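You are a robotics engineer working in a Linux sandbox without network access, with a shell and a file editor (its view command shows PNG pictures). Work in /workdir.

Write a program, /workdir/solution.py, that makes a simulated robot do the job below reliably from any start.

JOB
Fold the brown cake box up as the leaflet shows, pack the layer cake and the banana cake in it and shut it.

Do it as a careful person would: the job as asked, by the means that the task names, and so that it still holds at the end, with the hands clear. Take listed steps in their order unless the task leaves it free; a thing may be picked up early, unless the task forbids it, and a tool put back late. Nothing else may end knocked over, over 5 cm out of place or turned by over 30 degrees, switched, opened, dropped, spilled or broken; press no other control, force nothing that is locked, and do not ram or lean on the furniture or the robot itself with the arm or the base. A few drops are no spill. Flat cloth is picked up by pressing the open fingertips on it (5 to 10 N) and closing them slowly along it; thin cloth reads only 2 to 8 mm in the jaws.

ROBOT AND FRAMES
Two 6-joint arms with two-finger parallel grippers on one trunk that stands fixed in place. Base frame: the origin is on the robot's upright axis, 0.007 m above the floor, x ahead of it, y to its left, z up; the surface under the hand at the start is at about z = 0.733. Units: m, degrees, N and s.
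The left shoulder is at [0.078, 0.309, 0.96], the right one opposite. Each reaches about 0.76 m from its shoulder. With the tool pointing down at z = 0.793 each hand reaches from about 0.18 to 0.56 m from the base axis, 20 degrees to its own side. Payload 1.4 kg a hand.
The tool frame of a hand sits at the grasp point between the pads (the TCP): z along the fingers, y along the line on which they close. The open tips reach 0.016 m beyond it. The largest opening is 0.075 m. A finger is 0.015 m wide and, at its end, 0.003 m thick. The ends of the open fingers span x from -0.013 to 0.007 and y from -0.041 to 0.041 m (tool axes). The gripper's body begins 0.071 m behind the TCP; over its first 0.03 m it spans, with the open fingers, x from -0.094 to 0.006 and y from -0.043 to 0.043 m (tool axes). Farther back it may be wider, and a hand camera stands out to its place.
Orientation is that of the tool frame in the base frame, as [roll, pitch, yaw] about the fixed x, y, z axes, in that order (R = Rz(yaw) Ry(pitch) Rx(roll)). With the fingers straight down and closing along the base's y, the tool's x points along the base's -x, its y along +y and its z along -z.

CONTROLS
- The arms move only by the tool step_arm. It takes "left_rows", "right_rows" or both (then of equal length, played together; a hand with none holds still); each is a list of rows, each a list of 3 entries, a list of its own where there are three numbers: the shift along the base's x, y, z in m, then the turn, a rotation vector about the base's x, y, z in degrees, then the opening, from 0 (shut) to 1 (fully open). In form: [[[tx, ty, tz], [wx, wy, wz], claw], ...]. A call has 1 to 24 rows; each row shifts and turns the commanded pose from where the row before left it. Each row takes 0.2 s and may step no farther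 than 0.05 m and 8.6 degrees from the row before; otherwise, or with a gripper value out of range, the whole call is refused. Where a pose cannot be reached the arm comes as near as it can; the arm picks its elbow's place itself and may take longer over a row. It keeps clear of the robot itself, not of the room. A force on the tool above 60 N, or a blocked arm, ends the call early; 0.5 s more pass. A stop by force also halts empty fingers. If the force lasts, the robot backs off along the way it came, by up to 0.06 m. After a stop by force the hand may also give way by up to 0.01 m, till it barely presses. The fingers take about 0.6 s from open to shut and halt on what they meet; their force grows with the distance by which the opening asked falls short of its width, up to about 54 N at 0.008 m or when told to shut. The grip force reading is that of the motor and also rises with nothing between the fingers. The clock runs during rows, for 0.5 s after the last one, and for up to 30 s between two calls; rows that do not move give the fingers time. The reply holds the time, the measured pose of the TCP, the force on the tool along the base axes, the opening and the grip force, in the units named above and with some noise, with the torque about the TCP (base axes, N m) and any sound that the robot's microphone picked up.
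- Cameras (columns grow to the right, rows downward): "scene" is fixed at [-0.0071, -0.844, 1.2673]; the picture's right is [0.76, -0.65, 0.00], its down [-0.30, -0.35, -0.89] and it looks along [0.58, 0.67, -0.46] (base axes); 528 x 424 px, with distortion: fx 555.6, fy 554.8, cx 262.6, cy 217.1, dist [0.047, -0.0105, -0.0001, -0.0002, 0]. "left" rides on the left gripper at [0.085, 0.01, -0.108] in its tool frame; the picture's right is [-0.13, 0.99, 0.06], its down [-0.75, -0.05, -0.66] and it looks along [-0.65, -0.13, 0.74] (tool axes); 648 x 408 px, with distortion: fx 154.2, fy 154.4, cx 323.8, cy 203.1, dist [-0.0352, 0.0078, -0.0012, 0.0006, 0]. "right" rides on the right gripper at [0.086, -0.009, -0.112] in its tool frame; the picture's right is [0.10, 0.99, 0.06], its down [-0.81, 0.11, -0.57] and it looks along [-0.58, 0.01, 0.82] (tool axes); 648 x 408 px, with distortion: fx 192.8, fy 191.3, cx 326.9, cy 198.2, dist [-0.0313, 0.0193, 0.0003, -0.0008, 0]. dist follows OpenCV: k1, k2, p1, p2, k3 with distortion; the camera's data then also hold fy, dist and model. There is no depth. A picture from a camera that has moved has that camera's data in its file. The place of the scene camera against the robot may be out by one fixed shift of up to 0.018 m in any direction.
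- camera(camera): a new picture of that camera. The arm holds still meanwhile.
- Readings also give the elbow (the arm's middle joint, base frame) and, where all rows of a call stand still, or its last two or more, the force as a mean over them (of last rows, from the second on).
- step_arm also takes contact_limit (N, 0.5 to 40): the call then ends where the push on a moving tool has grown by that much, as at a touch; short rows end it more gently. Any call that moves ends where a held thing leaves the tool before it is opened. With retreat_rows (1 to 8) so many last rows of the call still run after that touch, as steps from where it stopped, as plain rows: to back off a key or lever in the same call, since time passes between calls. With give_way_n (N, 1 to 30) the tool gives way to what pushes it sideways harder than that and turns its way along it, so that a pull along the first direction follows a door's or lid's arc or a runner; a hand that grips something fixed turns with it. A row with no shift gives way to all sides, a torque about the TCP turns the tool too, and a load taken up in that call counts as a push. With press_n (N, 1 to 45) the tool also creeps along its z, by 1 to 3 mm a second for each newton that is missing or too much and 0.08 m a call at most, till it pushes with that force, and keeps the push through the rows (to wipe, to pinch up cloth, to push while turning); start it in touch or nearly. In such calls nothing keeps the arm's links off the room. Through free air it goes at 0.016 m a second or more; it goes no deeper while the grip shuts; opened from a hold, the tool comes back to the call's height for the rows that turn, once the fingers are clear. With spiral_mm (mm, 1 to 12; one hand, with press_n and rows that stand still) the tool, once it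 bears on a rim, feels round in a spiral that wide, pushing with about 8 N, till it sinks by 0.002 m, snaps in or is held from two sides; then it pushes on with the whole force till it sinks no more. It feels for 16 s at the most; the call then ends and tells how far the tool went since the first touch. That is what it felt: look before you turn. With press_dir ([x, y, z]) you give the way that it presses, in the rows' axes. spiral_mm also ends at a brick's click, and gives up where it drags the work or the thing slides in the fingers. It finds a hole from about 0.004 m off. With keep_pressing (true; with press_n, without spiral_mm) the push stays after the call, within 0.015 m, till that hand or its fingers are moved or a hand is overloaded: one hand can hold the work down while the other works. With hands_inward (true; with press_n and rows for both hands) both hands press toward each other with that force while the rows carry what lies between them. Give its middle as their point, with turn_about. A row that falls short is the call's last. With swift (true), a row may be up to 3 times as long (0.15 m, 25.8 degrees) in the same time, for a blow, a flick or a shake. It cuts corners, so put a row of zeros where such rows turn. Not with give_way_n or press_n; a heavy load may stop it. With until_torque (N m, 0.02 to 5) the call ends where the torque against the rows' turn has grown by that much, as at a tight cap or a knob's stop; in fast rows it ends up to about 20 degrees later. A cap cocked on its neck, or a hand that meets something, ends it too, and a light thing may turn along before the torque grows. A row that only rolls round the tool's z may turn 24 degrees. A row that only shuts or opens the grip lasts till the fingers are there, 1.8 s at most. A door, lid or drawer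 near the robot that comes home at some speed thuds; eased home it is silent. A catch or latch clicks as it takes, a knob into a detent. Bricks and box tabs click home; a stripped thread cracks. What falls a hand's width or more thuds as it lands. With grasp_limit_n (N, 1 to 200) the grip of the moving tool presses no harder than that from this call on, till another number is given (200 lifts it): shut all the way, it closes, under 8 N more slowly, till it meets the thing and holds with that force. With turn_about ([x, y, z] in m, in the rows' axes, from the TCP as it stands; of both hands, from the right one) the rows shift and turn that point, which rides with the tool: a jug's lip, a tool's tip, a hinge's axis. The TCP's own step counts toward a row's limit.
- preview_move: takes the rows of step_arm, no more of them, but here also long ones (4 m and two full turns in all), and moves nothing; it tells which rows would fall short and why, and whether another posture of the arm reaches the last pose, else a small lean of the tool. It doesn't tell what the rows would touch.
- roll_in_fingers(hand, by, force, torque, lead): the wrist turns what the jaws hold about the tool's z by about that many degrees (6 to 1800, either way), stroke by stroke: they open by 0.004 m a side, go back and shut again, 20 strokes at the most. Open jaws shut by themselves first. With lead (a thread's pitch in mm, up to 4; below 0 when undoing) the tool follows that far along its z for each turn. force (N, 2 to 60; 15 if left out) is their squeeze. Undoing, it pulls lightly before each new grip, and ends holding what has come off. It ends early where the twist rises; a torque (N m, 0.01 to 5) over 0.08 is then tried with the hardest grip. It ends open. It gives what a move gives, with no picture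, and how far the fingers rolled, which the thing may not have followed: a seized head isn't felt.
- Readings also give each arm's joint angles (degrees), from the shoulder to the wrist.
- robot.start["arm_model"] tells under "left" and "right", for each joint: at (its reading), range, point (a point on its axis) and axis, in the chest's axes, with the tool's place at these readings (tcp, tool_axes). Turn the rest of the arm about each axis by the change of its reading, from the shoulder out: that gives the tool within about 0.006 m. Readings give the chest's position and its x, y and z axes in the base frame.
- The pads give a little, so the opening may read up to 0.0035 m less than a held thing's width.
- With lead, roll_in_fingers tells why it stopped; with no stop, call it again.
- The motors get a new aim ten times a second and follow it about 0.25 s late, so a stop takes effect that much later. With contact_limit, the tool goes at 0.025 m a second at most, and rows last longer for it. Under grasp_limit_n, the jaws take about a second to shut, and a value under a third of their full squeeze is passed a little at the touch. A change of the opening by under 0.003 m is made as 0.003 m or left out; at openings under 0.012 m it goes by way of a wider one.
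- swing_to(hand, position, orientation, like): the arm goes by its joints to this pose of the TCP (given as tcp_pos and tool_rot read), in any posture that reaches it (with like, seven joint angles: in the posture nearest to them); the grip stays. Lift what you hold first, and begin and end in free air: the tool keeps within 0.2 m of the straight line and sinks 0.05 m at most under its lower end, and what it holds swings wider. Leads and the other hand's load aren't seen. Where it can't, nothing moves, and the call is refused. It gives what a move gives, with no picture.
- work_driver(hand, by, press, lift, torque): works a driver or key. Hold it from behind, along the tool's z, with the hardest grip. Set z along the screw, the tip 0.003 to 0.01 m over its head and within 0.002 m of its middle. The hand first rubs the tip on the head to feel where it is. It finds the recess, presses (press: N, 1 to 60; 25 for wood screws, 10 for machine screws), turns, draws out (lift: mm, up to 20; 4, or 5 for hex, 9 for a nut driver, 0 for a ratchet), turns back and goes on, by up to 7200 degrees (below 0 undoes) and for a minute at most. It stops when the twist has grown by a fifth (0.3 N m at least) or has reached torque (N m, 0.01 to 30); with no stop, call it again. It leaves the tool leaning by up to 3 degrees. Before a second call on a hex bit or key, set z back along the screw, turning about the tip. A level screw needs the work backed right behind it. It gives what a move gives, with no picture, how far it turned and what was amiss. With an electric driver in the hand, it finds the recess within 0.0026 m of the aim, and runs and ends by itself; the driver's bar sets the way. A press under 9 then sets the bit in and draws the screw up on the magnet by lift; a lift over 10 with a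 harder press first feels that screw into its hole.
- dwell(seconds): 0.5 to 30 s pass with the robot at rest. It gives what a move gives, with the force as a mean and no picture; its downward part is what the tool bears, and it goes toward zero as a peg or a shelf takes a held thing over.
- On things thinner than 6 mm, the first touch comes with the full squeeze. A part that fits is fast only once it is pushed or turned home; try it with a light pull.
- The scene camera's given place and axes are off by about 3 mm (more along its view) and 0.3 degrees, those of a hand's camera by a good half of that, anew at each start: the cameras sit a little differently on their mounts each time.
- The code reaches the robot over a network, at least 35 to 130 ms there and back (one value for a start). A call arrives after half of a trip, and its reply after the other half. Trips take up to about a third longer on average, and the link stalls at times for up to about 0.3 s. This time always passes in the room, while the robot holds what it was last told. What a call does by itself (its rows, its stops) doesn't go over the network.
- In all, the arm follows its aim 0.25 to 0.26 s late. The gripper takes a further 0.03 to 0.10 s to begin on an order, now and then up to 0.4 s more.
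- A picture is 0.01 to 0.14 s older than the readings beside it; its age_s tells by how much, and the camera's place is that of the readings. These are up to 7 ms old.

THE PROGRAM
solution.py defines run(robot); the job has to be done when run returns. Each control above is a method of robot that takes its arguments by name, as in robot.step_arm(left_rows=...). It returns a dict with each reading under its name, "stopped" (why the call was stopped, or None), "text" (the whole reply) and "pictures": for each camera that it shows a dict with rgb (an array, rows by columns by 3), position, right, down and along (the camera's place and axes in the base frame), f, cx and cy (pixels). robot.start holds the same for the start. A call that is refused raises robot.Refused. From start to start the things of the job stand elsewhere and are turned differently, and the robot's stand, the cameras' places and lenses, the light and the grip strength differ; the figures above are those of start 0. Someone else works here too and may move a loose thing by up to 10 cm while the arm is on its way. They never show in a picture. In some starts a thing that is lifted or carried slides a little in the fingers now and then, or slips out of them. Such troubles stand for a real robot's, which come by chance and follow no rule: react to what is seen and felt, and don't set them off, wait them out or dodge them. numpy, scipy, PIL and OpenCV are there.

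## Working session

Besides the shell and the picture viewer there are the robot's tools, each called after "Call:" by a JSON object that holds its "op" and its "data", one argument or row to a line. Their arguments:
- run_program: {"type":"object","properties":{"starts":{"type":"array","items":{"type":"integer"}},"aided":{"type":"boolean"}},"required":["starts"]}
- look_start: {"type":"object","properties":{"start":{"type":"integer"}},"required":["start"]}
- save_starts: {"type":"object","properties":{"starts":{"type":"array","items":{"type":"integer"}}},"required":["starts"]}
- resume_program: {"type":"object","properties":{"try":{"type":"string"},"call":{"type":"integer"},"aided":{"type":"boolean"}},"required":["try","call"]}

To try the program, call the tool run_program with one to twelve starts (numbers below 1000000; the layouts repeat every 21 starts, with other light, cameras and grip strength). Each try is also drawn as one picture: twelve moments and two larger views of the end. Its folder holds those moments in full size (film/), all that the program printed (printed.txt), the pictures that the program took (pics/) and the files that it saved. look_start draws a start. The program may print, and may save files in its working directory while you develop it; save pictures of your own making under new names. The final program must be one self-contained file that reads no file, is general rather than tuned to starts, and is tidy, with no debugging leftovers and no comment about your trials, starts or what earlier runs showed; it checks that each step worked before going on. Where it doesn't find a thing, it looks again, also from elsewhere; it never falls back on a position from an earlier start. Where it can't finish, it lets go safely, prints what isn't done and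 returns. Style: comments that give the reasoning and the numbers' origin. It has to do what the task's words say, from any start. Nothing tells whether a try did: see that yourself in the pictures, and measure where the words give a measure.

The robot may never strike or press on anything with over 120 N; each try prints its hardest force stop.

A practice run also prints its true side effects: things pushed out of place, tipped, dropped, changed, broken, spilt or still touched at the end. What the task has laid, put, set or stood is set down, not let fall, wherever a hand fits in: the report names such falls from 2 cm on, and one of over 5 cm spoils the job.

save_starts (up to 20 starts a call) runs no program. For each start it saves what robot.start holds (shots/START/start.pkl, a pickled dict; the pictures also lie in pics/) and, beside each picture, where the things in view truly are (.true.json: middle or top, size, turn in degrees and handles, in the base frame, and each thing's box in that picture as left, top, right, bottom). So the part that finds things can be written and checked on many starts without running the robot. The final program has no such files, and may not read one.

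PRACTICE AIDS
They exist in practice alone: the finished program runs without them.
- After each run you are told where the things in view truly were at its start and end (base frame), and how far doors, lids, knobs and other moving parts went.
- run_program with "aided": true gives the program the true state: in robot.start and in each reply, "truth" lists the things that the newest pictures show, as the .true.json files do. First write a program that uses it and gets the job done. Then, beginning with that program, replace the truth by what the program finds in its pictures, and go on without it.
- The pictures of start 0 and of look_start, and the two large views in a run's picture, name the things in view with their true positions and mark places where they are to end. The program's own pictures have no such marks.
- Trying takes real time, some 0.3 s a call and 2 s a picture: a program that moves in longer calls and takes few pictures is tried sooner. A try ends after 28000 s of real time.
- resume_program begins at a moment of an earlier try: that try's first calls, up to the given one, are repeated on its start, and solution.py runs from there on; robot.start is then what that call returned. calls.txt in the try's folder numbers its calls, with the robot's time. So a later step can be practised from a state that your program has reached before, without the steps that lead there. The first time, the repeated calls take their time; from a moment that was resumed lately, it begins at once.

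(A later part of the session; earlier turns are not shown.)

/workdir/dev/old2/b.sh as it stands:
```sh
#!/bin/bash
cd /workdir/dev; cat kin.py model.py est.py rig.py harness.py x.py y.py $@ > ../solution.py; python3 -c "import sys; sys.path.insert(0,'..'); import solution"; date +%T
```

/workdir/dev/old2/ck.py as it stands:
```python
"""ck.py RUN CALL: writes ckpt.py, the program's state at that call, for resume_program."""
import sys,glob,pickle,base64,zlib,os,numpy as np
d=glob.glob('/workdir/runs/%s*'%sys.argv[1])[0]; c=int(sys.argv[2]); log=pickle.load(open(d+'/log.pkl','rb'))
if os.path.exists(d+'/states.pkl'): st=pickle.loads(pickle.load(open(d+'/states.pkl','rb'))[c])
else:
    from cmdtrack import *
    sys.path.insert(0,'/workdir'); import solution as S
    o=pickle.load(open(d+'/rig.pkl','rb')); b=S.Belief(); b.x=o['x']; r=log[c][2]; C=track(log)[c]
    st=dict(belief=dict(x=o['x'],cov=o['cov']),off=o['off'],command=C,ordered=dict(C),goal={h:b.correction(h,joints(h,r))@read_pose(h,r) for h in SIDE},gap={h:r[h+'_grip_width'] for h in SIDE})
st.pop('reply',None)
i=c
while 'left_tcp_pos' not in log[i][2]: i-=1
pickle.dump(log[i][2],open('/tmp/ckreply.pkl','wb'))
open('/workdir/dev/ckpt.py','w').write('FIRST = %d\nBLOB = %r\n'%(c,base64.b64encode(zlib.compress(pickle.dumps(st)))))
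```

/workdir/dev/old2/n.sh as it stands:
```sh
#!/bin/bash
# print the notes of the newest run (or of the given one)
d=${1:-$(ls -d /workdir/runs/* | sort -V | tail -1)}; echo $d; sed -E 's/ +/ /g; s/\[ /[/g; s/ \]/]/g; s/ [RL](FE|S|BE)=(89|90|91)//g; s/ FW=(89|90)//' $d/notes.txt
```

```bash
cd /workdir; cat src/d_vision.py
```

```text
# ---------------------------------------------------------------- seeing the box

# Colours are log(red/green) and log(blue/green), counted from the grey table's, which takes out light and colour cast.
BROWN = np.array([0.14, -0.20])
# How far across the model's outline each round of a fit looks (px). An uncalibrated hand is off by up to 25 px.
NARROW, WIDE = (8, 6, 4, 3, 3), (25, 25, 16, 10, 6, 4, 3, 3)
# A picture's own slack in degrees a joint: small for the camera that the work goes by, larger for those that only help.
STEADY, LOOSE = 0.15, 0.4
FITS = 0.62  # the share of the outline that a fit must find; a wrong fit can match about half


def sample(image, px):
    px = px.astype(np.float32)
    return cv2.remap(image, px[..., 0], px[..., 1], cv2.INTER_LINEAR, borderMode=cv2.BORDER_REPLICATE)


def grow(mask, pixels):
    return cv2.dilate(mask, np.ones((2 * pixels + 1,) * 2, np.uint8))


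def likeness(hue, colour):
    """0 to 1: whether a hue lies in the colour's direction from grey, and at least half as far. Shade deepens it."""
    along = hue @ colour / (colour @ colour)
    across = hue @ (colour[1], -colour[0]) / (colour @ colour)
    return (np.clip(0.5 + (along - 0.55) / 0.3, 0, 1) / (1 + (across / (0.2 + 0.3 * np.abs(along))) ** 6)).astype(np.float32)


class View:
    """One picture, with its lens and the robot's readings at that moment."""

    def __init__(self, name, picture, reply):
        self.name, self.lens, self.reply = name, picture, reply
        self.q = {hand: read_joints(hand, reply) for hand in SIDE}
        U, _, V = np.linalg.svd(np.column_stack([picture["right"], picture["down"], picture["along"]]))
        self.read = pose(U @ V, 1000 * np.array(picture["position"]))
        self.rgb = cv2.GaussianBlur(np.asarray(picture["rgb"], np.float32), (0, 0), 0.7)
        self.shape = self.rgb.shape[:2]
        self.hue = np.log((self.rgb[..., [0, 2]] + 8) / (self.rgb[..., [1]] + 8))
        self.slack = np.zeros(6)
        self.clear = self.card = self.votes = None

    def project(self, P):
        """Pixels of points in the camera's frame."""
        lens = self.lens
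        z = np.maximum(P[..., 2], 2.0)
        x, y = P[..., 0] / z, P[..., 1] / z
        k1, k2, p1, p2, k3 = lens.get("dist", np.zeros(5))
        # The lens's polynomial holds only as far out as the picture's corners.
        r2 = np.minimum(x * x + y * y, 1.2 * (lens["cx"] ** 2 + lens["cy"] ** 2) / lens["f"] ** 2)
        g = 1 + r2 * (k1 + r2 * (k2 + r2 * k3)) + 2 * np.clip(p1 * y + p2 * x, -0.01, 0.01)
        return np.stack([lens["cx"] + lens["f"] * (x * g + p2 * r2), lens["cy"] + lens.get("fy", lens["f"]) * (y * g + p1 * r2)], -1)

    def shows(self, P):
        """Which points in the camera's frame are in the picture and not behind the robot."""
        return (norm(P[..., :2]) < 2.3 * (P[..., 2] - 10)) & (sample(self.clear, np.atleast_3d(self.project(P).T).T) > 0.99).reshape(P.shape[:-1])

    def paint(self, outlines, scale=1.0, convex=False):
        """The mask that these outlines, in the camera's frame, cover."""
        mask = np.zeros([int(n * scale) for n in self.shape], np.uint8)
        px = np.int32(16 * ((self.project(np.vstack(outlines)) + 0.5) * scale - 0.5))
        for part in np.split(px, np.cumsum([len(outline) for outline in outlines])[:-1]):
            if len(part) > 2:
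                cv2.fillPoly(mask, [cv2.convexHull(part) if convex else part], 1, shift=4)
        return mask

    def balance(self, region, percent=60):
        """Counts hues from the table's, taken as the least brown part of a region."""
        hue = self.hue[(region > 0) & (self.clear > 0)]
        if len(hue) > 50:
            warmth = hue[:, 0] - hue[:, 1]
            self.hue = self.hue - np.median(hue[warmth <= np.percentile(warmth, percent)], 0)
        clipped = self.rgb[..., 0] > 248  # where red is overexposed, blue alone has to tell brown from grey
        self.hue[clipped, 0] = np.maximum(self.hue[clipped, 0], self.hue[clipped, 1] * BROWN[0] / BROWN[1])

    def mark_card(self, region):
        """Marks the card, learning its shade in this picture from the brown pixels of a region."""
        hue = self.hue[(region > 0) & (self.clear > 0)]
        hue = hue[likeness(hue, 0.7 * BROWN) > 0.5]
        shade = np.median(hue, 0) if len(hue) > 200 else BROWN
        self.card = likeness(self.hue, shade * min(1, 0.27 / norm(shade)))
        self.votes = cv2.resize((2 * self.card - 1) * self.clear, (self.shape[1] // 2, self.shape[0] // 2), interpolation=cv2.INTER_AREA)


class Belief:
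    """A Kalman filter over the errors of the arms and cameras, the box's place and the angles of its creases.

    Each arm has six joint offsets, a move of its foot, a move of its camera and four sags that go with the posture.
    Each picture may besides be off by a little slack of its own, for what that model leaves out.
    """
    ARM = {"left": slice(0, 22), "right": slice(22, 44)}
    SCENE, PLACE, FOLDS = slice(44, 50), slice(50, 54), slice(54, 54 + len(CREASES))
    # The task's figures: joints of 2 to 6 degrees in all, camera mounts of 2 to 3 mm, a scene shift of up to 18 mm.
    SIGMA = np.array(2 * ([2, 2, 2, 2.5, 2.5, 2.5] + [5, 5, 5, 1, 1, 1] + [2, 2, 3.5, 0.2, 0.2, 0.2] + [0.5, 0.5, 0.7, 0.4])
                     + [10, 10, 10, 0.3, 0.3, 0.3] + [20, 20, 12, 3] + [0.01] * len(CREASES))

    def __init__(self, x=0 * SIGMA, cov=np.diag(SIGMA ** 2)):
        self.x, self.cov = x.copy(), cov.copy()

    @property
    def place(self):
        """The box's x, y, z and yaw."""
        return self.x[self.PLACE]

    @property
    def box(self):
        return lying(*self.place)

    @property
    def folds(self):
        return dict(zip(CREASES, self.x[self.FOLDS]))

    def doubt(self, i, sigma):
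        self.cov[i], self.cov[:, i] = 0, 0
        self.cov[i, i] = sigma ** 2

    def expect(self, crease, angle, sigma):
        """Tells the filter what a crease should now measure; an angle of None leaves it as it was."""
        i = self.FOLDS.start + CREASES.index(crease)
        self.x[i] = self.x[i] if angle is None else angle
        self.doubt(i, sigma)

    def jostled(self, sigma):
        """This belief, given that the box may have slid by about so much."""
        belief = Belief(self.x, self.cov)
        for i, s in ((0, sigma), (1, sigma), (3, sigma / 3)):
            belief.doubt(self.PLACE.start + i, s)
        return belief

    def freeze(self):
        """Ends the calibration, so that no later misfit can spoil it."""
        for i in (*range(self.PLACE.start), self.PLACE.start + 2):
            self.doubt(i, 1e-3)

    def correction(self, hand, q, x=None, slack=0.0):
        """The move from where the hand is read to where it is."""
        e = (self.x if x is None else x)[self.ARM[hand]]
        lean = sind([q[1], q[1] + q[2], q[1] + q[2] + q[3], q[4]])
        at = shift(*foot(hand))
        bent = chain(hand, q + e[:6] + np.r_[0, e[18:] * lean, 0] + slack)[0]
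        return at @ twist(e[6:12]) @ inv(at) @ bent @ inv(chain(hand, q)[0])

    def camera(self, view, x=None, slack=None):
        x = self.x if x is None else x
        slack = view.slack if slack is None else slack
        if view.name == "scene":
            return view.read @ twist(x[self.SCENE] + slack * [8, 8, 8, 0.3, 0.3, 0.3])
        return self.correction(view.name, view.q[view.name], x, slack) @ view.read @ twist(x[self.ARM[view.name]][12:18])

    def camera_slopes(self, view):
        """How points in the camera's frame shift and turn with each state and with the picture's slack."""
        n = len(self.x)
        part = self.ARM.get(view.name, self.SCENE)
        C, slopes = self.camera(view), np.zeros((6, n + 6))
        for i in [*range(part.start, part.stop), *range(n, n + 6)]:
            y = np.r_[self.x, view.slack]
            y[i] += 0.01
            D = inv(self.camera(view, y[:n], y[n:])) @ C
            slopes[:, i] = np.r_[D[:3, 3], D[2, 1], D[0, 2], D[1, 0]] / 0.01
        return slopes

    def frames(self, x):
        B = lying(*x[self.PLACE])
        return {name: B @ F for name, F in panel_frames(dict(zip(CREASES, x[self.FOLDS]))).items()}

    @staticmethod
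    def silhouette(view, T, frames, scale=1.0, faces=(0,)):
        return view.paint([apply(T @ frames[name], RIMS[name] + z * EZ) for name in PANELS for z in faces], scale)

    def mask_robot(self, view):
        T, lumps = inv(self.camera(view)), []
        for hand in SIDE:
            to_camera = T @ self.correction(hand, view.q[hand])
            shapes = hand_shapes(1000 * view.reply[hand + "_grip_width"]) + [CAMERA_LUMP] * (hand != view.name)
            lumps += [apply(to_camera @ read_pose(hand, view.reply), shape) for shape in shapes]
            if hand != view.name:
                lumps += [apply(to_camera, shape) for shape in arm_shapes(hand, view.q[hand])]
        hidden = view.paint([lump[lump[:, 2] > 25] for lump in lumps], convex=True)
        hidden[[0, -1]], hidden[:, [0, -1]] = 1, 1
        view.clear = np.float32(1 - grow(hidden, 3))

    def prepare(self, view):
        view.slack = np.zeros(6)
        self.mask_robot(view)
        box = self.silhouette(view, inv(self.camera(view)), self.frames(self.x))
        view.balance(grow(box, 40) - grow(box, 8))
        view.mark_card(box)
        return view

    def search(self, views):
        """A rough fit: moves whatever is doubtful about the box until its silhouette covers the most card."""
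        cameras = [inv(self.camera(view)) for view in views]
        sigma = np.sqrt(np.diag(self.cov))

        def score(x):
            frames = self.frames(x)
            votes = sum((view.votes * self.silhouette(view, T, frames, 0.5)).sum() for view, T in zip(views, cameras))
            return votes - 8 * (((x - self.x) / sigma) ** 2).sum()

        x, steps = self.x.copy(), np.where(sigma > 2.5, sigma, 0)
        steps[:self.PLACE.start], steps[self.PLACE.start + 2] = 0, 0
        for i in range(self.FOLDS.start, self.FOLDS.stop):
            if sigma[i] >= 15:
                x[i] = max(range(0, 121, 6), key=lambda angle: score(np.r_[x[:i], angle, x[i + 1:]]))
                steps[i] = 12
        return climb(score, x, steps, 0.8)

    def outline(self, view, T, frames):
        """The model's edge points that border on the background: panel, place, pixel and outward normal of each."""
        eye, parts = inv(T)[:3, 3], []
        for k, (name, F) in enumerate(frames.items()):
            P, out = apply(F, MARKS[name][0]), MARKS[name][1] @ F[:3, :3].T
            # A cut edge is bright enough to count as card only where it faces up; else the visible face's end shows.
            lit = (((eye - P) * out).sum(1) > 0) & (out[:, 2] > 0.3)
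            face = np.sign((eye - P) @ F[:3, 2]) * np.where(lit, -1, 1)
            parts.append((np.full(len(P), k), P + np.outer(face * CARD / 2, F[:3, 2]), out, np.cross(F[:3, 2], out)))
        panel, P, out, along = (np.concatenate(part) for part in zip(*parts))
        px = view.project(apply(T, P))
        normal = unit(view.project(apply(T, P + along)) - px) @ [[0, -1], [1, 0]]
        spread = (normal * (view.project(apply(T, P + out)) - px)).sum(1)
        normal *= np.sign(spread)[:, None]
        beyond = px[:, None] + np.array([2.2, 3.5, 6])[:, None] * normal[:, None]
        covered = sample(self.silhouette(view, T, frames, faces=(-CARD / 2, CARD / 2)), beyond).any(1)
        end_on = np.abs((unit(eye - P) * along).sum(1)) > 0.93
        keep = view.shows(apply(T, P)) & ~covered & ~end_on & (np.abs(spread) > 0.08)
        return panel[keep], P[keep], px[keep], normal[keep]

    def edges(self, view, slopes, x, reach):
        """Looks across the model's outline for the card's edge. Gives the misses (px), their slopes and the number sought."""
        C, frames = self.camera(view, x), self.frames(x)
        panel, P, px, normal = self.outline(view, inv(C), frames)
        if len(P) == 0:
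            return np.zeros(0), np.zeros((0, len(x) + 6)), 0
        offsets = np.arange(-reach - 3, reach + 3.1, 0.5)
        lines = px[:, None] + offsets[:, None] * normal[:, None]
        card, colour = sample(view.card, lines), sample(view.rgb, lines)
        step = card[:, 1:-11] * (1 - card[:, 11:-1]) * sample(view.clear, lines)[:, 6:-6]
        contrast = norm(colour[:, 5:-7] - colour[:, 7:-5])
        i = np.arange(len(P))
        j = np.clip((step * contrast ** (0.3 if reach > 6 else 1)).argmax(1), 1, step.shape[1] - 2)
        a, b, c = contrast[i, j - 1], contrast[i, j], contrast[i, j + 1]
        miss = offsets[6 + j] + 0.5 * np.clip(0.5 * (a - c) / np.minimum(a - 2 * b + c, -1e-3), -1, 1)

        seen = apply(inv(C), P)
        G = np.stack([((view.project(seen + 0.01 * e) - px) * normal).sum(1) / 0.01 for e in np.eye(3)], 1)
        J = np.hstack([G, np.cross(seen, G)]) @ slopes
        G = G @ C[:3, :3].T
        J[:, self.PLACE] = np.c_[G, np.radians(np.cross(P - x[self.PLACE][:3], G)[:, 2])]
        for k, name in enumerate(frames):
            while name != "base":
                parent, at, axis, _ = PANELS[name]
                lever = np.cross(frames[name][:3, :3] @ axis, P[panel == k] - apply(frames[name], at))
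                J[panel == k, self.FOLDS.start + CREASES.index(name)] = np.radians((lever * G[panel == k]).sum(1))
                name = parent
        found = step[i, j] > 0.3
        against_brown = ~found & (card.min(1) > 0.3)  # there no edge can be told, so these count less
        return miss[found], J[found], len(P) - 0.6 * against_brown.sum()

    def fitted(self, views, reaches=NARROW):
        """The belief that these pictures lead to, and for each the share of the outline that was found in place."""
        n, x = len(self.x), self.search([self.prepare(view) for view in views])
        slopes = [self.camera_slopes(view) for view in views]
        prior = np.diag(np.r_[np.zeros(n), np.repeat([STEADY] + [LOOSE] * (len(views) - 1), 6) ** -2.0])
        prior[:n, :n] = np.linalg.inv(self.cov)
        y = np.r_[x - self.x, np.zeros(6 * len(views))]
        for reach in reaches:
            misses, rows, sought = zip(*[self.edges(view, slope, x, reach) for view, slope in zip(views, slopes)])
            J = np.vstack([np.c_[row[:, :n], np.kron(own, row[:, n:])] for row, own in zip(rows, np.eye(len(views)))])
            r = np.concatenate(misses) + J @ y
            for turn in range(6):  # wrong edges are weighed down step by step
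                weight = (1 + ((r - J @ y) / max(0.8, reach / (1.5 + turn))) ** 2) ** -2 / max(1.0, reach / 4) ** 2
                information = J.T @ (J * weight[:, None]) + prior
                y = np.linalg.solve(information, J.T @ (weight * r))
            x = self.x + y[:n]
            for view, slack in zip(views, y[n:].reshape(-1, 6)):
                view.slack = slack
        hits = np.split(np.abs(r - J @ y) < 1.8, np.cumsum([len(miss) for miss in misses])[:-1])
        return Belief(x, np.linalg.inv(information)[:n, :n]), [hit.sum() / max(count, 50) for hit, count in zip(hits, sought)]


# The part of the table that the arms can reach, as a grid for views from above. The task gives the height, to 1 cm.
CELL, TABLE_Z = 5, 737.0
GRID = np.mgrid[100:850:CELL, -750:650:CELL, 0:1][..., 0].transpose(1, 2, 0).astype(float)
TABLE_MIDDLE = finer(corners((380, 680), (-550, 330), [TABLE_Z])[[0, 1, 3, 2]])


def from_above(belief, view, image, z):
    """An image of the view laid onto the grid at height z, and where the view sees the grid."""
    P = apply(inv(belief.camera(view)), GRID + z * EZ)
    return sample(image, view.project(P)), view.shows(P)


def slide(votes, outlines, ring, allowed):
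    """Slides and turns a flat shape over a map of votes. Gives the best distinct places as (score, x, y, yaw)."""
    half, found = int(max(norm(outline).max() for outline in outlines) / CELL) + ring + 1, []
    for yaw in range(-180, 180, 4):
        stencil = np.zeros((2 * half + 1,) * 2, np.uint8)
        for outline in outlines:
            cv2.fillPoly(stencil, [np.int32(16 * ((outline @ rot(EZ, yaw).T)[:, 1::-1] / CELL + half))], 1, shift=4)
        kernel = np.float32(2.0 * stencil - grow(stencil, ring)) / stencil.sum()
        match = np.where(allowed, cv2.filter2D(np.float32(votes), -1, kernel, borderType=cv2.BORDER_CONSTANT), -np.inf)
        found.append((match.max(), *GRID[np.unravel_index(match.argmax(), match.shape)][:2], yaw))
    best = []
    for place in sorted(found, reverse=True):
        if all(np.abs(np.subtract(place, other)[1:] / (30, 30, 10)).max() > 1 for other in best):
            best.append(place)
    return best[:4]


def find_blank(views):
    """A rough first belief, from pictures of the flat blank; None if no two cameras agree on it."""
    votes, belief = 0, Belief()
    for view in views:
        belief.mask_robot(view)
        region = view.paint([apply(inv(belief.camera(view)), TABLE_MIDDLE)])
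        view.balance(region, 35)
        view.mark_card(region)
        card, seen = from_above(belief, view, view.card, TABLE_Z)
        votes = votes + (2 * card - 1) * seen * (2 if view.name == "scene" else 1)
    best, most = None, 1.4
    for _, x, y, yaw in slide(votes, list(RIMS.values()), 5, (np.abs(GRID[..., :2] - (480, -50)) < (170, 420)).all(-1)):
        belief, total = Belief(), 0
        belief.place[:] = x, y, TABLE_Z, yaw
        for view in views:
            fit, (share,) = belief.fitted([view], WIDE)
            if share > FITS:
                belief, total = fit, total + share
        if total > most:
            best, most = Belief(belief.x), total
    return best


# ---------------------------------------------------------------- seeing the cakes

CAKES = ("layer cake", "banana cake")
CAKE_SIZE = np.array([124, 46, 31.5])  # of both, as measured on pictures; the fit allows for some percent more or less


class Cake:
    """A cake as a block that lies at x, y, z (its underside) and yaw."""

    def __init__(self, name, x, y, z, yaw, percent=100):
        self.name, self.numbers = name, np.array([x, y, z, yaw, percent], float)
        self.frame, self.size = lying(x, y, z, yaw), CAKE_SIZE * percent / 100

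    def rim(self, level=1, margin=0):
        """Its outline in the base frame, at the underside (0) or the top (1)."""
        x, y = self.size[:2] / 2 + margin
        return apply(self.frame, finer(corners((-x, x), (-y, y), [level * self.size[2]])[[0, 1, 3, 2]]))

    def patch(self, view, T, margin=0, boxed=False):
        """The pixels by which it is known: its top, and the banana cake's brown sides too unless they are seen against card."""
        levels = (0.9, 1) if boxed or self.name == "layer cake" else (0.1, 1)
        return view.paint([apply(T, np.vstack([self.rim(level, margin) for level in levels]))], convex=True)


def cake_votes(name, view, boxed=False):
    """1 where a pixel has the cake's colour, -1 where it has the ground's. The line is drawn at a third of its depth of hue."""
    red, blue = view.hue[..., 0], view.hue[..., 1]
    if boxed and name == "banana cake":  # only its crust, about a third of its top, is redder than card
        crust = cv2.GaussianBlur(np.float32(red + 0.7 * blue), (0, 0), 1)
        return np.float32((7 * np.clip((crust - 0.03) / 0.05, 0, 1) - 1) * view.clear)
    depth = np.minimum(-red - 0.09, -red - blue - 0.12) if name == "layer cake" else np.minimum(red - blue - 0.18, red)
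    return np.float32(np.clip(depth / 0.04, -1, 1) * view.clear)


def fit_cake(belief, views, cake, steps=(10, 10, 0, 8, 3), boxed=False):
    """The cake moved to where the pictures show it, and how well it stands out there (up to 1)."""
    cameras, votes = [inv(belief.camera(view)) for view in views], []
    for view, T in zip(views, cameras):
        belief.mask_robot(view)
        box = belief.silhouette(view, T, belief.frames(belief.x))
        view.clear *= box if boxed else 1 - grow(box, 2)
        view.balance(cake.patch(view, T, 50) - cake.patch(view, T, 15), 100)
        votes.append(cake_votes(cake.name, view, boxed))

    def total(images, numbers, margin=0):
        patches = [Cake(cake.name, *numbers).patch(view, T, margin, boxed) for view, T in zip(views, cameras)]
        return sum(image[patch > 0].sum() for image, patch in zip(images, patches))

    found = climb(lambda numbers: total(votes, numbers) * (1 - ((numbers[4] - 100) / 30) ** 2), cake.numbers, steps, 0.4)
    clear = [view.clear for view in views]
    inside = total(votes, found) / max(total(clear, found), 150)
    around = (total(votes, found, 12) - total(votes, found)) / max(total(clear, found, 12) - total(clear, found), 100)
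    return Cake(cake.name, *found), min(inside, -around)


def find_cake(belief, views, name, least):
    """The cake on the table, from pictures that overlook it; None if they don't show all of it."""
    table, votes = belief.place[2] - CARD / 2, 0
    for view in views:
        T = inv(belief.camera(view))
        belief.mask_robot(view)
        view.clear *= 1 - grow(belief.silhouette(view, T, belief.frames(belief.x)), 2)
        view.balance(view.paint([apply(T, TABLE_MIDDLE)]), 100)
        votes = votes + np.multiply(*from_above(belief, view, cake_votes(name, view), table + CAKE_SIZE[2]))
    places = slide(votes, [Cake(name, 0, 0, 0, 0).rim()], 3, (np.abs(GRID[..., :2] - (550, 100)) < (250, 500)).all(-1))
    cake, quality = max((fit_cake(belief, views, Cake(name, x, y, table, yaw)) for _, x, y, yaw in places), key=lambda fit: fit[1])
    shown = np.any([view.shows(apply(inv(belief.camera(view)), cake.rim())) for view in views], 0)
    return cake if quality > least and shown.mean() > 0.9 else None
```

```bash
cd /workdir; cat src/a_geometry.py | head -110; ls dev; cat dev/b.sh; cat dev/harness.py 2>/dev/null | head -150; ls runs | tail -12
```

```text
"""Folds the cake box, packs the layer cake and the banana cake in it and shuts it.

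The blank is the measuring rod: fitting its outline to pictures gives the errors of the arms and cameras, and from
then on the box's place and the angle of every crease. Each step is planned from that state and checked against it.

Units are mm, degrees, N and s. The box's frame has its origin in the middle of the base's card, u pointing away from
the robot ("near" to "far"), v from the back wall to the front wall, and z up.
"""
import itertools
import re
from contextlib import contextmanager, suppress

import cv2
import numpy as np
from scipy.spatial.transform import Rotation

EX, EY, EZ = np.eye(3)
NONE = np.zeros(3)


class Failed(Exception):
    """A step did not work, and the program has no further way of mending it."""


# ---------------------------------------------------------------- geometry

def sind(degrees):
    return np.sin(np.radians(degrees))


def cosd(degrees):
    return np.cos(np.radians(degrees))


def bearing(x, y):
    return np.degrees(np.arctan2(y, x))


def norm(v):
    return np.linalg.norm(v, axis=-1)


def unit(v):
    v = np.asarray(v, float)
    return v / (norm(v)[..., None] + 1e-12)


def rot(axis, degrees):
    return cv2.Rodrigues(unit(axis) * np.radians(degrees))[0]


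def turn_between(A, B):
    """The rotation vector that takes pose A's axes to pose B's."""
    return np.degrees(Rotation.from_matrix(B[:3, :3] @ A[:3, :3].T).as_rotvec())


def pose(R, p=NONE):
    T = np.eye(4)
    T[:3, :3], T[:3, 3] = R, p
    return T


def shift(x, y, z):
    return pose(np.eye(3), (x, y, z))


def twist(x):
    """A small move from three shifts and three turns."""
    return pose(cv2.Rodrigues(np.radians(x[3:6]))[0], x[:3])


def lying(x, y, z, yaw):
    return pose(rot(EZ, yaw), (x, y, z))


def inv(T):
    return pose(T[:3, :3].T, -T[:3, :3].T @ T[:3, 3])


def apply(T, points):
    return np.asarray(points, float) @ T[:3, :3].T + T[:3, 3]


def blend(A, B, t):
    w = turn_between(A, B)
    return pose(rot(w, t * norm(w)) @ A[:3, :3], A[:3, 3] + t * (B[:3, 3] - A[:3, 3]))


def corners(xs, ys, zs):
    return np.array([(x, y, z) for x in xs for y in ys for z in zs], float)


def climb(score, x, steps, finest):
    """Maximises a score by trying each number up and down, halving the steps down to `finest`."""
    x, steps, best = np.array(x, float), np.array(steps, float), score(x)
    for _ in range(40):
        before = best
        for i in np.flatnonzero(steps >= finest):
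            for way in (1, -1):
                y = x.copy()
                y[i] += way * steps[i]
                if (value := score(y)) > best:
                    x, best = y, value
                    break
        if best == before:
            steps /= 2
    return x
b.sh
ck.py
ckpt.py
common.py
ed.py
harness.py
ld.py
lg.py
mock.py
mont.py
n.sh
old
old2
ov.py
ov2.py
pic.py
s.py
t_cake.py
t_cal.py
t_col.py
t_find.py
t_grasp.py
t_shape.py
t_survey.py
t_top.py
t_track.py
t_x.py
tab.py
top.py
tr.py
x.py
#!/bin/bash
# b.sh [final | extra files]: builds solution.py, with the development harness unless "final"
cd /workdir/dev; if [ "$1" = final ]; then cat ../src/[a-y]_*.py; else cat ../src/[a-y]_*.py harness.py $@; fi > ../solution.py; python3 -c "import sys; sys.path.insert(0,'..'); import solution"; date +%T

import pickle, traceback, time, sys, base64, zlib
TK = {'near side':'right side','far side':'left side','near front ear':'right front ear','far front ear':'left front ear','near back ear':'right back ear','far back ear':'left back ear',
      'front':'front wall','top':'wall top','inner':'inner wall','back':'back wall','lid':'lid','near wing':'right lid wing','far wing':'left lid wing','flap':'lid flap'}
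SH = {k: ''.join(w[0] for w in k.split()) if ' ' in k else k[:2].upper() for k in TK}
class Rec:
    def __init__(self, robot):
        self.r = robot; self.start = robot.start; self.Refused = robot.Refused
        self.log = [('start', {}, robot.start)]; self.th = {}; self.see(robot.start)
    def see(self, out):
        self.now = {x['name'].replace('brown cake box ', ''): x for x in out.get('truth', [])}; self.th.update(self.now)
    def __getattr__(self, name):
        def f(**kw):
            out = getattr(self.r, name)(**kw); self.see(out)
            small = dict(out, pictures={k: dict(p, rgb=cv2.imencode('.png', np.asarray(p['rgb']))[1]) for k, p in out.get('pictures', {}).items()})
            self.log.append((name, kw, small))
            for l in out['text'].split('\n'):
                if name != 'camera' and not l.startswith(('left_', 'right_', 'chest', 'time_s', 'stops so')) and 'joints allow' not in l:
                    OUT.append('LEFT' if 'left the tool' in l else '{%d %s}' % (call(), re.sub(r'approached as far as the arm can|\(the readings.*|\(1 is at the shoulder\)', '', l)[:150]))
            return out
        return f
NOTES, OUT, STATES, LOOKS, FIRST, BLOB, REC, RIG, OFF, SHOWN, STEP, LAST, MOCK = [], [], {}, {}, 0, None, None, None, np.zeros(4), {}, 0, 99, False
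def call(): return FIRST + len(REC.log) - 1
def f0(a): return ','.join('%.0f' % (x + 0.0) for x in np.round(np.ravel(a)) + 0.0)
def note(*a):
    NOTES.append('[%d] ' % call() + ' '.join(map(str, (*OUT, *a)))); OUT.clear()
def tplace(th):
    b = th['brown cake box']; yaw = (b['yaw'] + 360) % 360 - 180
    return np.r_[np.array(b['centre']) * 1000, yaw]
def tnow(k): return REC.th.get(TK[k], {}).get('now', 0)
def changes():
    o = ['%s=%.0f' % (SH[k], tnow(k)) for k in TK if abs(tnow(k) - SHOWN.get(k, 0)) > 2.5 and not SHOWN.update({k: tnow(k)})]
    b = REC.th.get('brown cake box')
    if b and (abs(tplace(REC.th) - SHOWN.get('box', 0)) > (6, 6, 3, 3)).any(): SHOWN['box'] = tplace(REC.th); o.append('box' + f0(SHOWN['box']) + (' t%d' % b['tilt'] if b['tilt'] else ''))
    for n in CAKES:
        c = REC.th.get(n)
        if c and abs(np.r_[np.array(c['centre']) * 1000, c['tilt']] - SHOWN.get(n, 0)).max() > 4: SHOWN[n] = np.r_[np.array(c['centre']) * 1000, c['tilt']]; o.append(n[:3] + f0(SHOWN[n]))
    return ' '.join(o)
def save():
    STATES[call()] = pickle.dumps(dict(step=STEP, off=OFF, shown=SHOWN, x=RIG.belief.x, cov=RIG.belief.cov, heard=RIG.heard, cakes={k: c.numbers for k, c in RIG.cakes.items()},
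                                       hands=[{k: v for k, v in vars(h).items() if k != 'rig'} for h in RIG.hands]))
def wrap(owner, name, before=None, after=None):
    get, put = (owner.__getitem__, owner.__setitem__) if isinstance(owner, dict) else (lambda n: getattr(owner, n), lambda n, v: setattr(owner, n, v))
    f = get(name)
    def g(*a, **k):
        if before: before(*a, **k)
        try: r = f(*a, **k)
        except Upset as e:
            if not hasattr(e, 'told'): e.told = 1; OUT.append('UPSET(%s %s@%d)' % (e, name, call()))
            raise
        if after: after(r, *a, **k)
        return r
    put(name, g)
def after_track(ok, rig, views):
    e = f0((rig.belief.place - tplace(REC.th) - OFF)[[0, 1, 3]]) if REC.th else f0(rig.belief.place[[0, 1, 3]])
    prior = dict(zip(CREASES, np.sqrt(np.diag(LOOKS[call()][1]))[54:]))
    bad = ['%s~%.0f' % (SH[k], a) for k, a in rig.belief.folds.items() if (abs(a - tnow(k)) > 2.5 or not REC.th) and prior[k] > 2.5]
    OUT.append('<%d %s%s %s>' % (call(), '' if ok else 'FAIL ', f0(100 * np.array(SHARES)), ' '.join([e] + bad)))
SHARES = []
def before_track(rig, views): SHARES.clear(); LOOKS[call()] = (rig.belief.x.copy(), rig.belief.cov.copy())
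def order_check(r, h, T, push):
    q = h.ordered; m = min((q - LOW).min(), (HIGH - q).min()); short = norm(chain(h.name, solve(h.name, inv(RIG.belief.correction(h.name, q)) @ T))[0][:3, 3] - (inv(RIG.belief.correction(h.name, q)) @ T)[:3, 3])
    if m < -2 or short > 2:
        w = [f.name for f in traceback.extract_stack() if f.name not in ('g', 'order_check', 'rows_for', 'play', 'move', 'settle')][-2:]
        k = 'LIMIT(%s J%d' % ('/'.join(w), 1 + np.minimum(q - LOW, HIGH - q).argmin()); v = max(-m, short)
        old = [o for o in OUT if str(o).startswith(k)]
        for o in old: v = max(v, float(o.split()[-1][:-1])); OUT.remove(o)
        OUT.append('%s %.0f)' % (k, v))
def instrument():
    G = globals()
    wrap(Belief, 'fitted', None, lambda r, *a, **k: SHARES.extend(r[1]))
    wrap(Rig, 'track', before_track, after_track); wrap(Rig, 'look', lambda *a, **k: save()); wrap(Hand, 'order', None, order_check); wrap(Hand, 'play')
    wrap(Rig, 'dwell', None, lambda r, rig, s: s > 2 and REC.th and OUT.append('(%s)' % changes()))
    for o, names in ((Crease, 'stroke stand_up press_over'), (Front, 'swing_up push_up roll_in'),
                     (G, 'hold carry_cake hold_front lift_by_flap stand_back_wall push_lid tuck_flap press_home')):
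        for n in names.split(): wrap(o, n, None, lambda r, *a, n=n, **k: OUT.append('%s: %s' % (n, changes())))
    for n in 'fold_up fold_ear slide_box'.split(): wrap(G, n, None, lambda r, *a, n=n, **k: note(changes()))
    def cal(r, rig):
        if REC.th: OFF[:] = rig.belief.place - tplace(REC.th)
        OUT.append('cal %s off %s' % (f0(100 * np.array(SHARES[-14:])), f0(OFF)))
    wrap(G, 'calibrate', lambda rig: SHARES.clear(), cal)
    def cakefit(r, *a, **k):
        if sys._getframe(2).f_code.co_name == '<genexpr>': return
        c, q = r; t = REC.th.get(c.name); OUT.append('<%d %s q%.0f %s>' % (call(), c.name[:3], 100 * q, f0(np.r_[c.numbers[:2] - OFF[:2] - 1000 * np.array(t['centre'][:2]), (c.numbers[3] - t['yaw'] + 90) % 180 - 90]) if t else f0(c.numbers)))
    wrap(G, 'fit_cake', None, cakefit)
    wrap(G, 'find_cake', lambda *a: LOOKS.update({call(): (RIG.belief.x.copy(), RIG.belief.cov.copy())}), lambda r, b, v, n, l: r is None and OUT.append('<%d no %s>' % (call(), n[:3])))
    def made(r, rig, robot):
        global RIG; RIG = rig
        if BLOB:
            rig.belief = Belief(ST['x'], ST['cov']); rig.heard = ST['heard']; rig.cakes = {k: Cake(k, *c) for k, c in ST['cakes'].items()}
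            for h, v in zip(rig.hands, ST['hands']): vars(h).update(v)
    wrap(Rig, '__init__', None, made)
    def step(i, name, f):
        def g(rig):
            global STEP; STEP = i; save()
            try: f(rig)
            except Failed as e: note('FAILED', e, changes()); raise
            note(changes(), '#%d done' % i)
        return name, g
    STEPS[:] = [step(i, *s) for i, s in enumerate(STEPS) if STEP <= i <= LAST]
real_run = run
def run(robot):
    global REC, ST, STEP
    REC = Rec(robot)
    if BLOB: ST = pickle.loads(zlib.decompress(base64.b64decode(BLOB))); STEP = ST['step']; OFF[:] = ST['off']; SHOWN.update(ST['shown'])
    instrument()
    try: real_run(REC)
    except Exception:
        e = sys.exc_info(); note('EXC', repr(e[1]), ' < '.join('%s:%d' % (f.name, f.lineno) for f in traceback.extract_tb(e[2])[:0:-1] if f.name != 'g')); print(NOTES[-1][-300:])
    finally:
        note('END', changes(), 'cpu %.0f' % time.process_time())
        if not MOCK: pickle.dump([None] * FIRST + REC.log, open('log.pkl', 'wb')); pickle.dump((STATES, LOOKS), open('states.pkl', 'wb'))
        open('notes.txt', 'w').write('\n'.join(NOTES) + '\n')
043_start7
044_start0
044_start5
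044_start7
045_start7
046_start7
047_start0
047_start1
047_start2
047_start3
047_start4
047_start6
```

```bash
cd /workdir/dev; cat tr.py ck.py s.py n.sh pic.py
```

```text
"""tr.py RUN hand a b key...: the fingertips in the box's frame (by the calibration and the true box), with forces"""
from ld import *
run,h,a,b=sys.argv[1:5]; L=load(run); S,K=pickle.load(open(rundir(run)+'/states.pkl','rb')); a,b=int(a),int(b)
c=min(k for k in S if k>=a) if max(S)>=a else max(S); st=pickle.loads(S[c]); B=Belief(st['x'],st['cov']); look=max([k for k in K if k<=c]+[min(S)])
th={}; ref=None
for i,x in enumerate(L[:b]):
    if not x: continue
    n,k,r=x; th.update({x['name'].replace('brown cake box ',''):x for x in r.get('truth',[])})
    if i==min(look,a) and th: ref=tplace(th)
    if i<a or h+'_grip_width' not in r: continue
    d=tplace(th)-ref if th else np.zeros(4); q=read_joints(h,r); F=np.array(r[h+'_wrist_force']); T,pts,ax=chain(h,q)
    give=np.degrees(np.cross(ax,apply(T,TIP)-pts)@-F/STIFFNESS); box=lying(*(B.place+d*[1,1,0,1]))
    T=inv(box)@B.correction(h,q,slack=-FLEX*give)@read_pose(h,r); w=r[h+'_grip_width']*1e3; rows=k.get(h+'_rows'); f=lambda v:','.join('%d'%x for x in np.round(v))
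    print(i,'%d g%.0f'%(len(rows),rows[-1][2]*75) if rows else n[:2],'w%.0f %.0fN'%(w,r[h+'_grip_force']),f(apply(T,fingertip(1,w))),f(apply(T,fingertip(-1,w))),'F',f(-F@box[:3,:3]),'|',*['%.0f'%th[TK[x]]['now'] for x in sys.argv[5:] if th],'d'+f(d) if abs(d).max()>1.5 else '','STOP' if r['stopped'] else '')
"""ck.py RUN CALL [LAST]: writes ckpt.py with the program's last saved state up to that call."""
import sys,glob,pickle,base64,zlib
d=glob.glob('/workdir/runs/%s*'%sys.argv[1])[0]; S=pickle.load(open(d+'/states.pkl','rb'))[0]; c=max(k for k in S if k<=int(sys.argv[2])); print(d,c,'step',pickle.loads(S[c])['step'])
open('/workdir/dev/ckpt.py','w').write('FIRST = %d\nLAST = %s\nBLOB = %r\n'%(c,(sys.argv+['99'])[3],base64.b64encode(zlib.compress(S[c]))))
"""s.py RUN...: what was unusual in these runs, in short"""
import sys,glob,re
for d in [d for r in sys.argv[1:] for d in sorted(glob.glob('/workdir/runs/%s*'%r))]:
    t=re.sub(r'\s+',' ',open(d+'/notes.txt').read()); o=[]
    for m in re.finditer(r'cal [\d,]* off \S+|UPSET\(.*?\)|LIMIT\(.*?\)|\{.*?\}|<.*?>|FAILED.{0,45}|EXC.{0,200}|(stroke|stand_up|press_over|roll_in|push_up|tuck_flap|lift_by_flap|carry_cake): ((?:\w+=-?\d+ |\w{3}\d+,\S+ )*)',t):
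        s=m[0]
        if s[0]=='<':
            w=s[1:-1].split()
            if w[1]=='no' or w[1]=='FAIL': o.append(s); continue
            if w[1] in('lay','ban'):
                if 0<int(w[2][1:])<50: o.append(s)
                continue
            sh=list(map(int,w[1].split(','))); e=[abs(int(x)) for x in w[2].split(',')]
            if len(sh)>2 or sh[0]<75 or 4<max(e)<200: o.append(s)
        elif s[0]=='{': o.append('click' if 'click, click' in s else s[:110])
        elif s.startswith('cal'): o.append('cal%d %s'%(min(map(int,s.split()[1].split(','))),s.split()[3]))
        elif m[1]: a=re.search(r'=(-?\d+)',m[2]); o.append({'stroke':'s','stand_up':'U','press_over':'P'}[m[1]]+(a[1] if a else '-') if m[1] in('stroke','stand_up','press_over') else m[1][:4]+':'+m[2].strip())
    end=dict(re.findall(r'(\w+)=(-?\d+)',t))
    print('==',d.split('/')[-1],*o,'|',re.findall(r'#\d',t)[-1:],*['%s%s'%kv for kv in end.items()])
#!/bin/bash
# n.sh RUN...: the notes of these runs
for r in "$@"; do d=$(ls -d /workdir/runs/$r*); echo "== ${d##*/}"; sed -E 's/ +/ /g' $d/notes.txt; done
"""pic.py RUN name[:x0,y0,x1,y1] ... : montage of a run's pictures (hand pictures upright) to /tmp/a.png"""
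import sys,glob,cv2,numpy as np
d=sorted(glob.glob('/workdir/runs/%s*'%(sys.argv[1] if sys.argv[1]!='.' else '')),key=lambda s:int(s.split('/')[-1].split('_')[0]))[-1]
ims=[]
from ld import load; log=load(sys.argv[1])
for a in sys.argv[2:]:
    n,*c=a.split(':')
    if n[0]=='f': f='film'; im=cv2.imread(glob.glob(d+'/film/%s_*.png'%n[1:])[0])
    else:
        i=int(n.rstrip('lrs')); want=n[-1] if n[-1] in 'lrs' else 'lrs'
        while not [k for k in log[i][2]['pictures'] if k[0] in want]: i+=1
        f=[k for k in log[i][2]['pictures'] if k[0] in want][0]; im=log[i][2]['pictures'][f]['rgb'][...,::-1]; n='%d %s'%(i,f)
    if 'left' in f or 'right' in f: im=im[::-1,::-1]
    if c: x0,y0,x1,y1=map(int,c[0].split(',')); im=im[y0:y1,x0:x1]
    s=min(600/im.shape[1],430/im.shape[0]); im=cv2.resize(im,None,fx=s,fy=s,interpolation=cv2.INTER_CUBIC)
    cv2.putText(im,n,(4,16),0,0.55,(0,255,255),2); ims.append(im)
H=max(i.shape[0] for i in ims); W=max(i.shape[1] for i in ims); nc=min(len(ims),2 if len(ims)<=4 else 3)
out=np.zeros((H*((len(ims)+nc-1)//nc),W*nc,3),np.uint8)
for k,i in enumerate(ims): out[k//nc*H:k//nc*H+i.shape[0],k%nc*W:k%nc*W+i.shape[1]]=i
cv2.imwrite('/tmp/a.png',out)
```

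```bash
cd /workdir/dev; export OMP_NUM_THREADS=1; ./n.sh 047_start3 | cut -c1-1500 | tail -4; python3 tr.py 047_start3 right 208 246 "far side"
```

```text
[156] <140 85,94 1,-1,0> (ns=144 nfe=-21 nbe=-21) press_over: ns=85 nfe=-9 nbe=-9 <156 92,91 -1,-1,0 nfe~-1> 
[166] <166 87,95 -1,-1,0 nfe~12> box399,-153,744,0
[252] <169 79,96 -1,0,0> stroke: fs=18 <180 76,95 0,0,-1> stroke: fs=28 <193 77,95 0,0,0> LEFT LEFT (fs=118) stand_up: fs=66 <211 94,95 -1,0,0 ffe~-5> {218 stopped in row 7 (right hand): the arm was blocked (hand on something outside); the commanded pose is now the measured one} (fs=110 ffe=-3 fbe=-3 box372,-154,744,-1) press_over: fs=79 <226 68,90 2,0,0> {235 stopped in row 7 (right hand): the arm was blocked (hand on something outside); the commanded pose is now the measured one} (fs=108 ffe=-6 fbe=-6 box339,-159,744,-1) press_over: fs=84 <243 FAIL 21,0,31,58,0,60,0 179,2,178 fs~88 fbe~-2> {244 heard: thud} <246 FAIL 0,0,0,7,0,3,0 230,49,-136 fs~88 fbe~-2> <249 FAIL 0,0,0,25,0,23,0 230,49,-136 fs~88 fbe~-2> <252 FAIL 0,0,0,0,10,0,10 230,49,-136 fs~88 fbe~-2> FAILED the box does not look as it should fs=72 box143,-203,107,135 t138
[262] END cpu 16
208 2 g40 w40 0N 132,-4,71 92,-4,71 F 2,0,2 | 66  
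209 4 g75 w75 0N 62,-47,108 -13,-47,106 F -5,-1,0 | 66  
212 4 g75 w75 0N 113,-4,71 38,-4,74 F 7,3,1 | 66  
213 3 g75 w75 0N 126,-1,11 51,-1,10 F -2,0,-1 | 66  
214 1 g75 w75 0N 121,0,9 46,0,8 F 0,1,-1 | 66  
215 10 g75 w75 0N 126,2,10 51,2,9 F 0,1,-22 | 66  
216 4 g49 w50 1N 104,3,11 55,3,9 F -3,1,-19 | 87 d3,0,0,0 
217 7 g31 w31 3N 74,2,16 46,1,3 F 8,3,-24 | 140 d-5,-2,0,-1 
218 7 g28 w29 1N 97,8,28 71,8,16 F 3,2,-6 | 100 d-11,-1,0,0 STOP
219 5 g28 w28 0N 94,9,17 67,9,8 F 7,6,-49 | 111 d-24,-4,0,0 
220 dw w28 0N 99,12,20 73,12,11 F 2,3,-45 | 110 d-24,-4,0,0 
221 11 g60 w60 0N 114,5,0 54,4,6 F 5,1,-30 | 79 d-24,-4,0,0 
222 9 g60 w60 0N 127,4,3 67,3,6 F -3,1,-6 | 79 d-24,-4,0,0 
223 3 g60 w60 1N 99,-5,46 39,-6,54 F 1,0,2 | 79 d-25,-4,1,0 
224 4 g75 w75 0N 79,-38,107 4,-38,105 F -6,-2,0 | 79 d-25,-4,0,0 
227 2 g75 w75 0N 102,-4,72 27,-4,75 F 6,2,0 | 79 d-25,-4,0,0 
228 3 g75 w75 0N 111,-2,9 36,-2,8 F 1,1,-2 | 79 d-25,-4,0,0 
229 1 g75 w75 0N 113,-1,9 38,-1,8 F -1,0,0 | 79 d-25,-4,0,0 
230 1 g75 w75 0N 108,-3,6 33,-2,7 F 1,2,0 | 79 d-25,-4,0,0 
231 1 g75 w75 0N 109,-1,7 34,-1,8 F 2,0,-1 | 79 d-25,-4,0,0 
232 10 g75 w75 0N 114,2,8 39,2,8 F 1,1,-22 | 79 d-25,-4,0,0 
233 4 g62 w62 0N 105,2,9 44,2,8 F -2,0,-20 | 84 d-24,-4,0,0 
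234 7 g38 w39 3N 71,0,18 35,0,3 F 5,2,-20 | 142 d-29,-5,0,-1 
235 7 g35 w34 1N 91,7,29 59,7,16 F 1,1,-4 | 105 d-34,-3,0,-1 STOP
236 5 g35 w34 0N 93,8,15 60,8,6 F 8,7,-52 | 108 d-57,-9,0,0 
237 dw w34 0N 99,10,19 67,10,9 F 2,4,-48 | 108 d-57,-9,0,0 
238 11 g60 w60 0N 108,2,-1 49,2,5 F 5,2,-31 | 84 d-57,-8,0,0 
239 9 g60 w60 0N 118,1,1 58,0,4 F 0,2,-5 | 84 d-57,-8,0,0 
240 3 g60 w60 0N 91,-6,49 32,-7,58 F 4,1,1 | 84 d-58,-9,2,0 
241 2 g75 w75 0N -44,180,106 -16,110,104 F 4,-4,0 | 72 d-151,-21,-297,-112 
244 18 g75 w75 0N -133,-187,174 -200,-153,174 F -2,-3,1 | 72 d-253,-53,-637,135 
```

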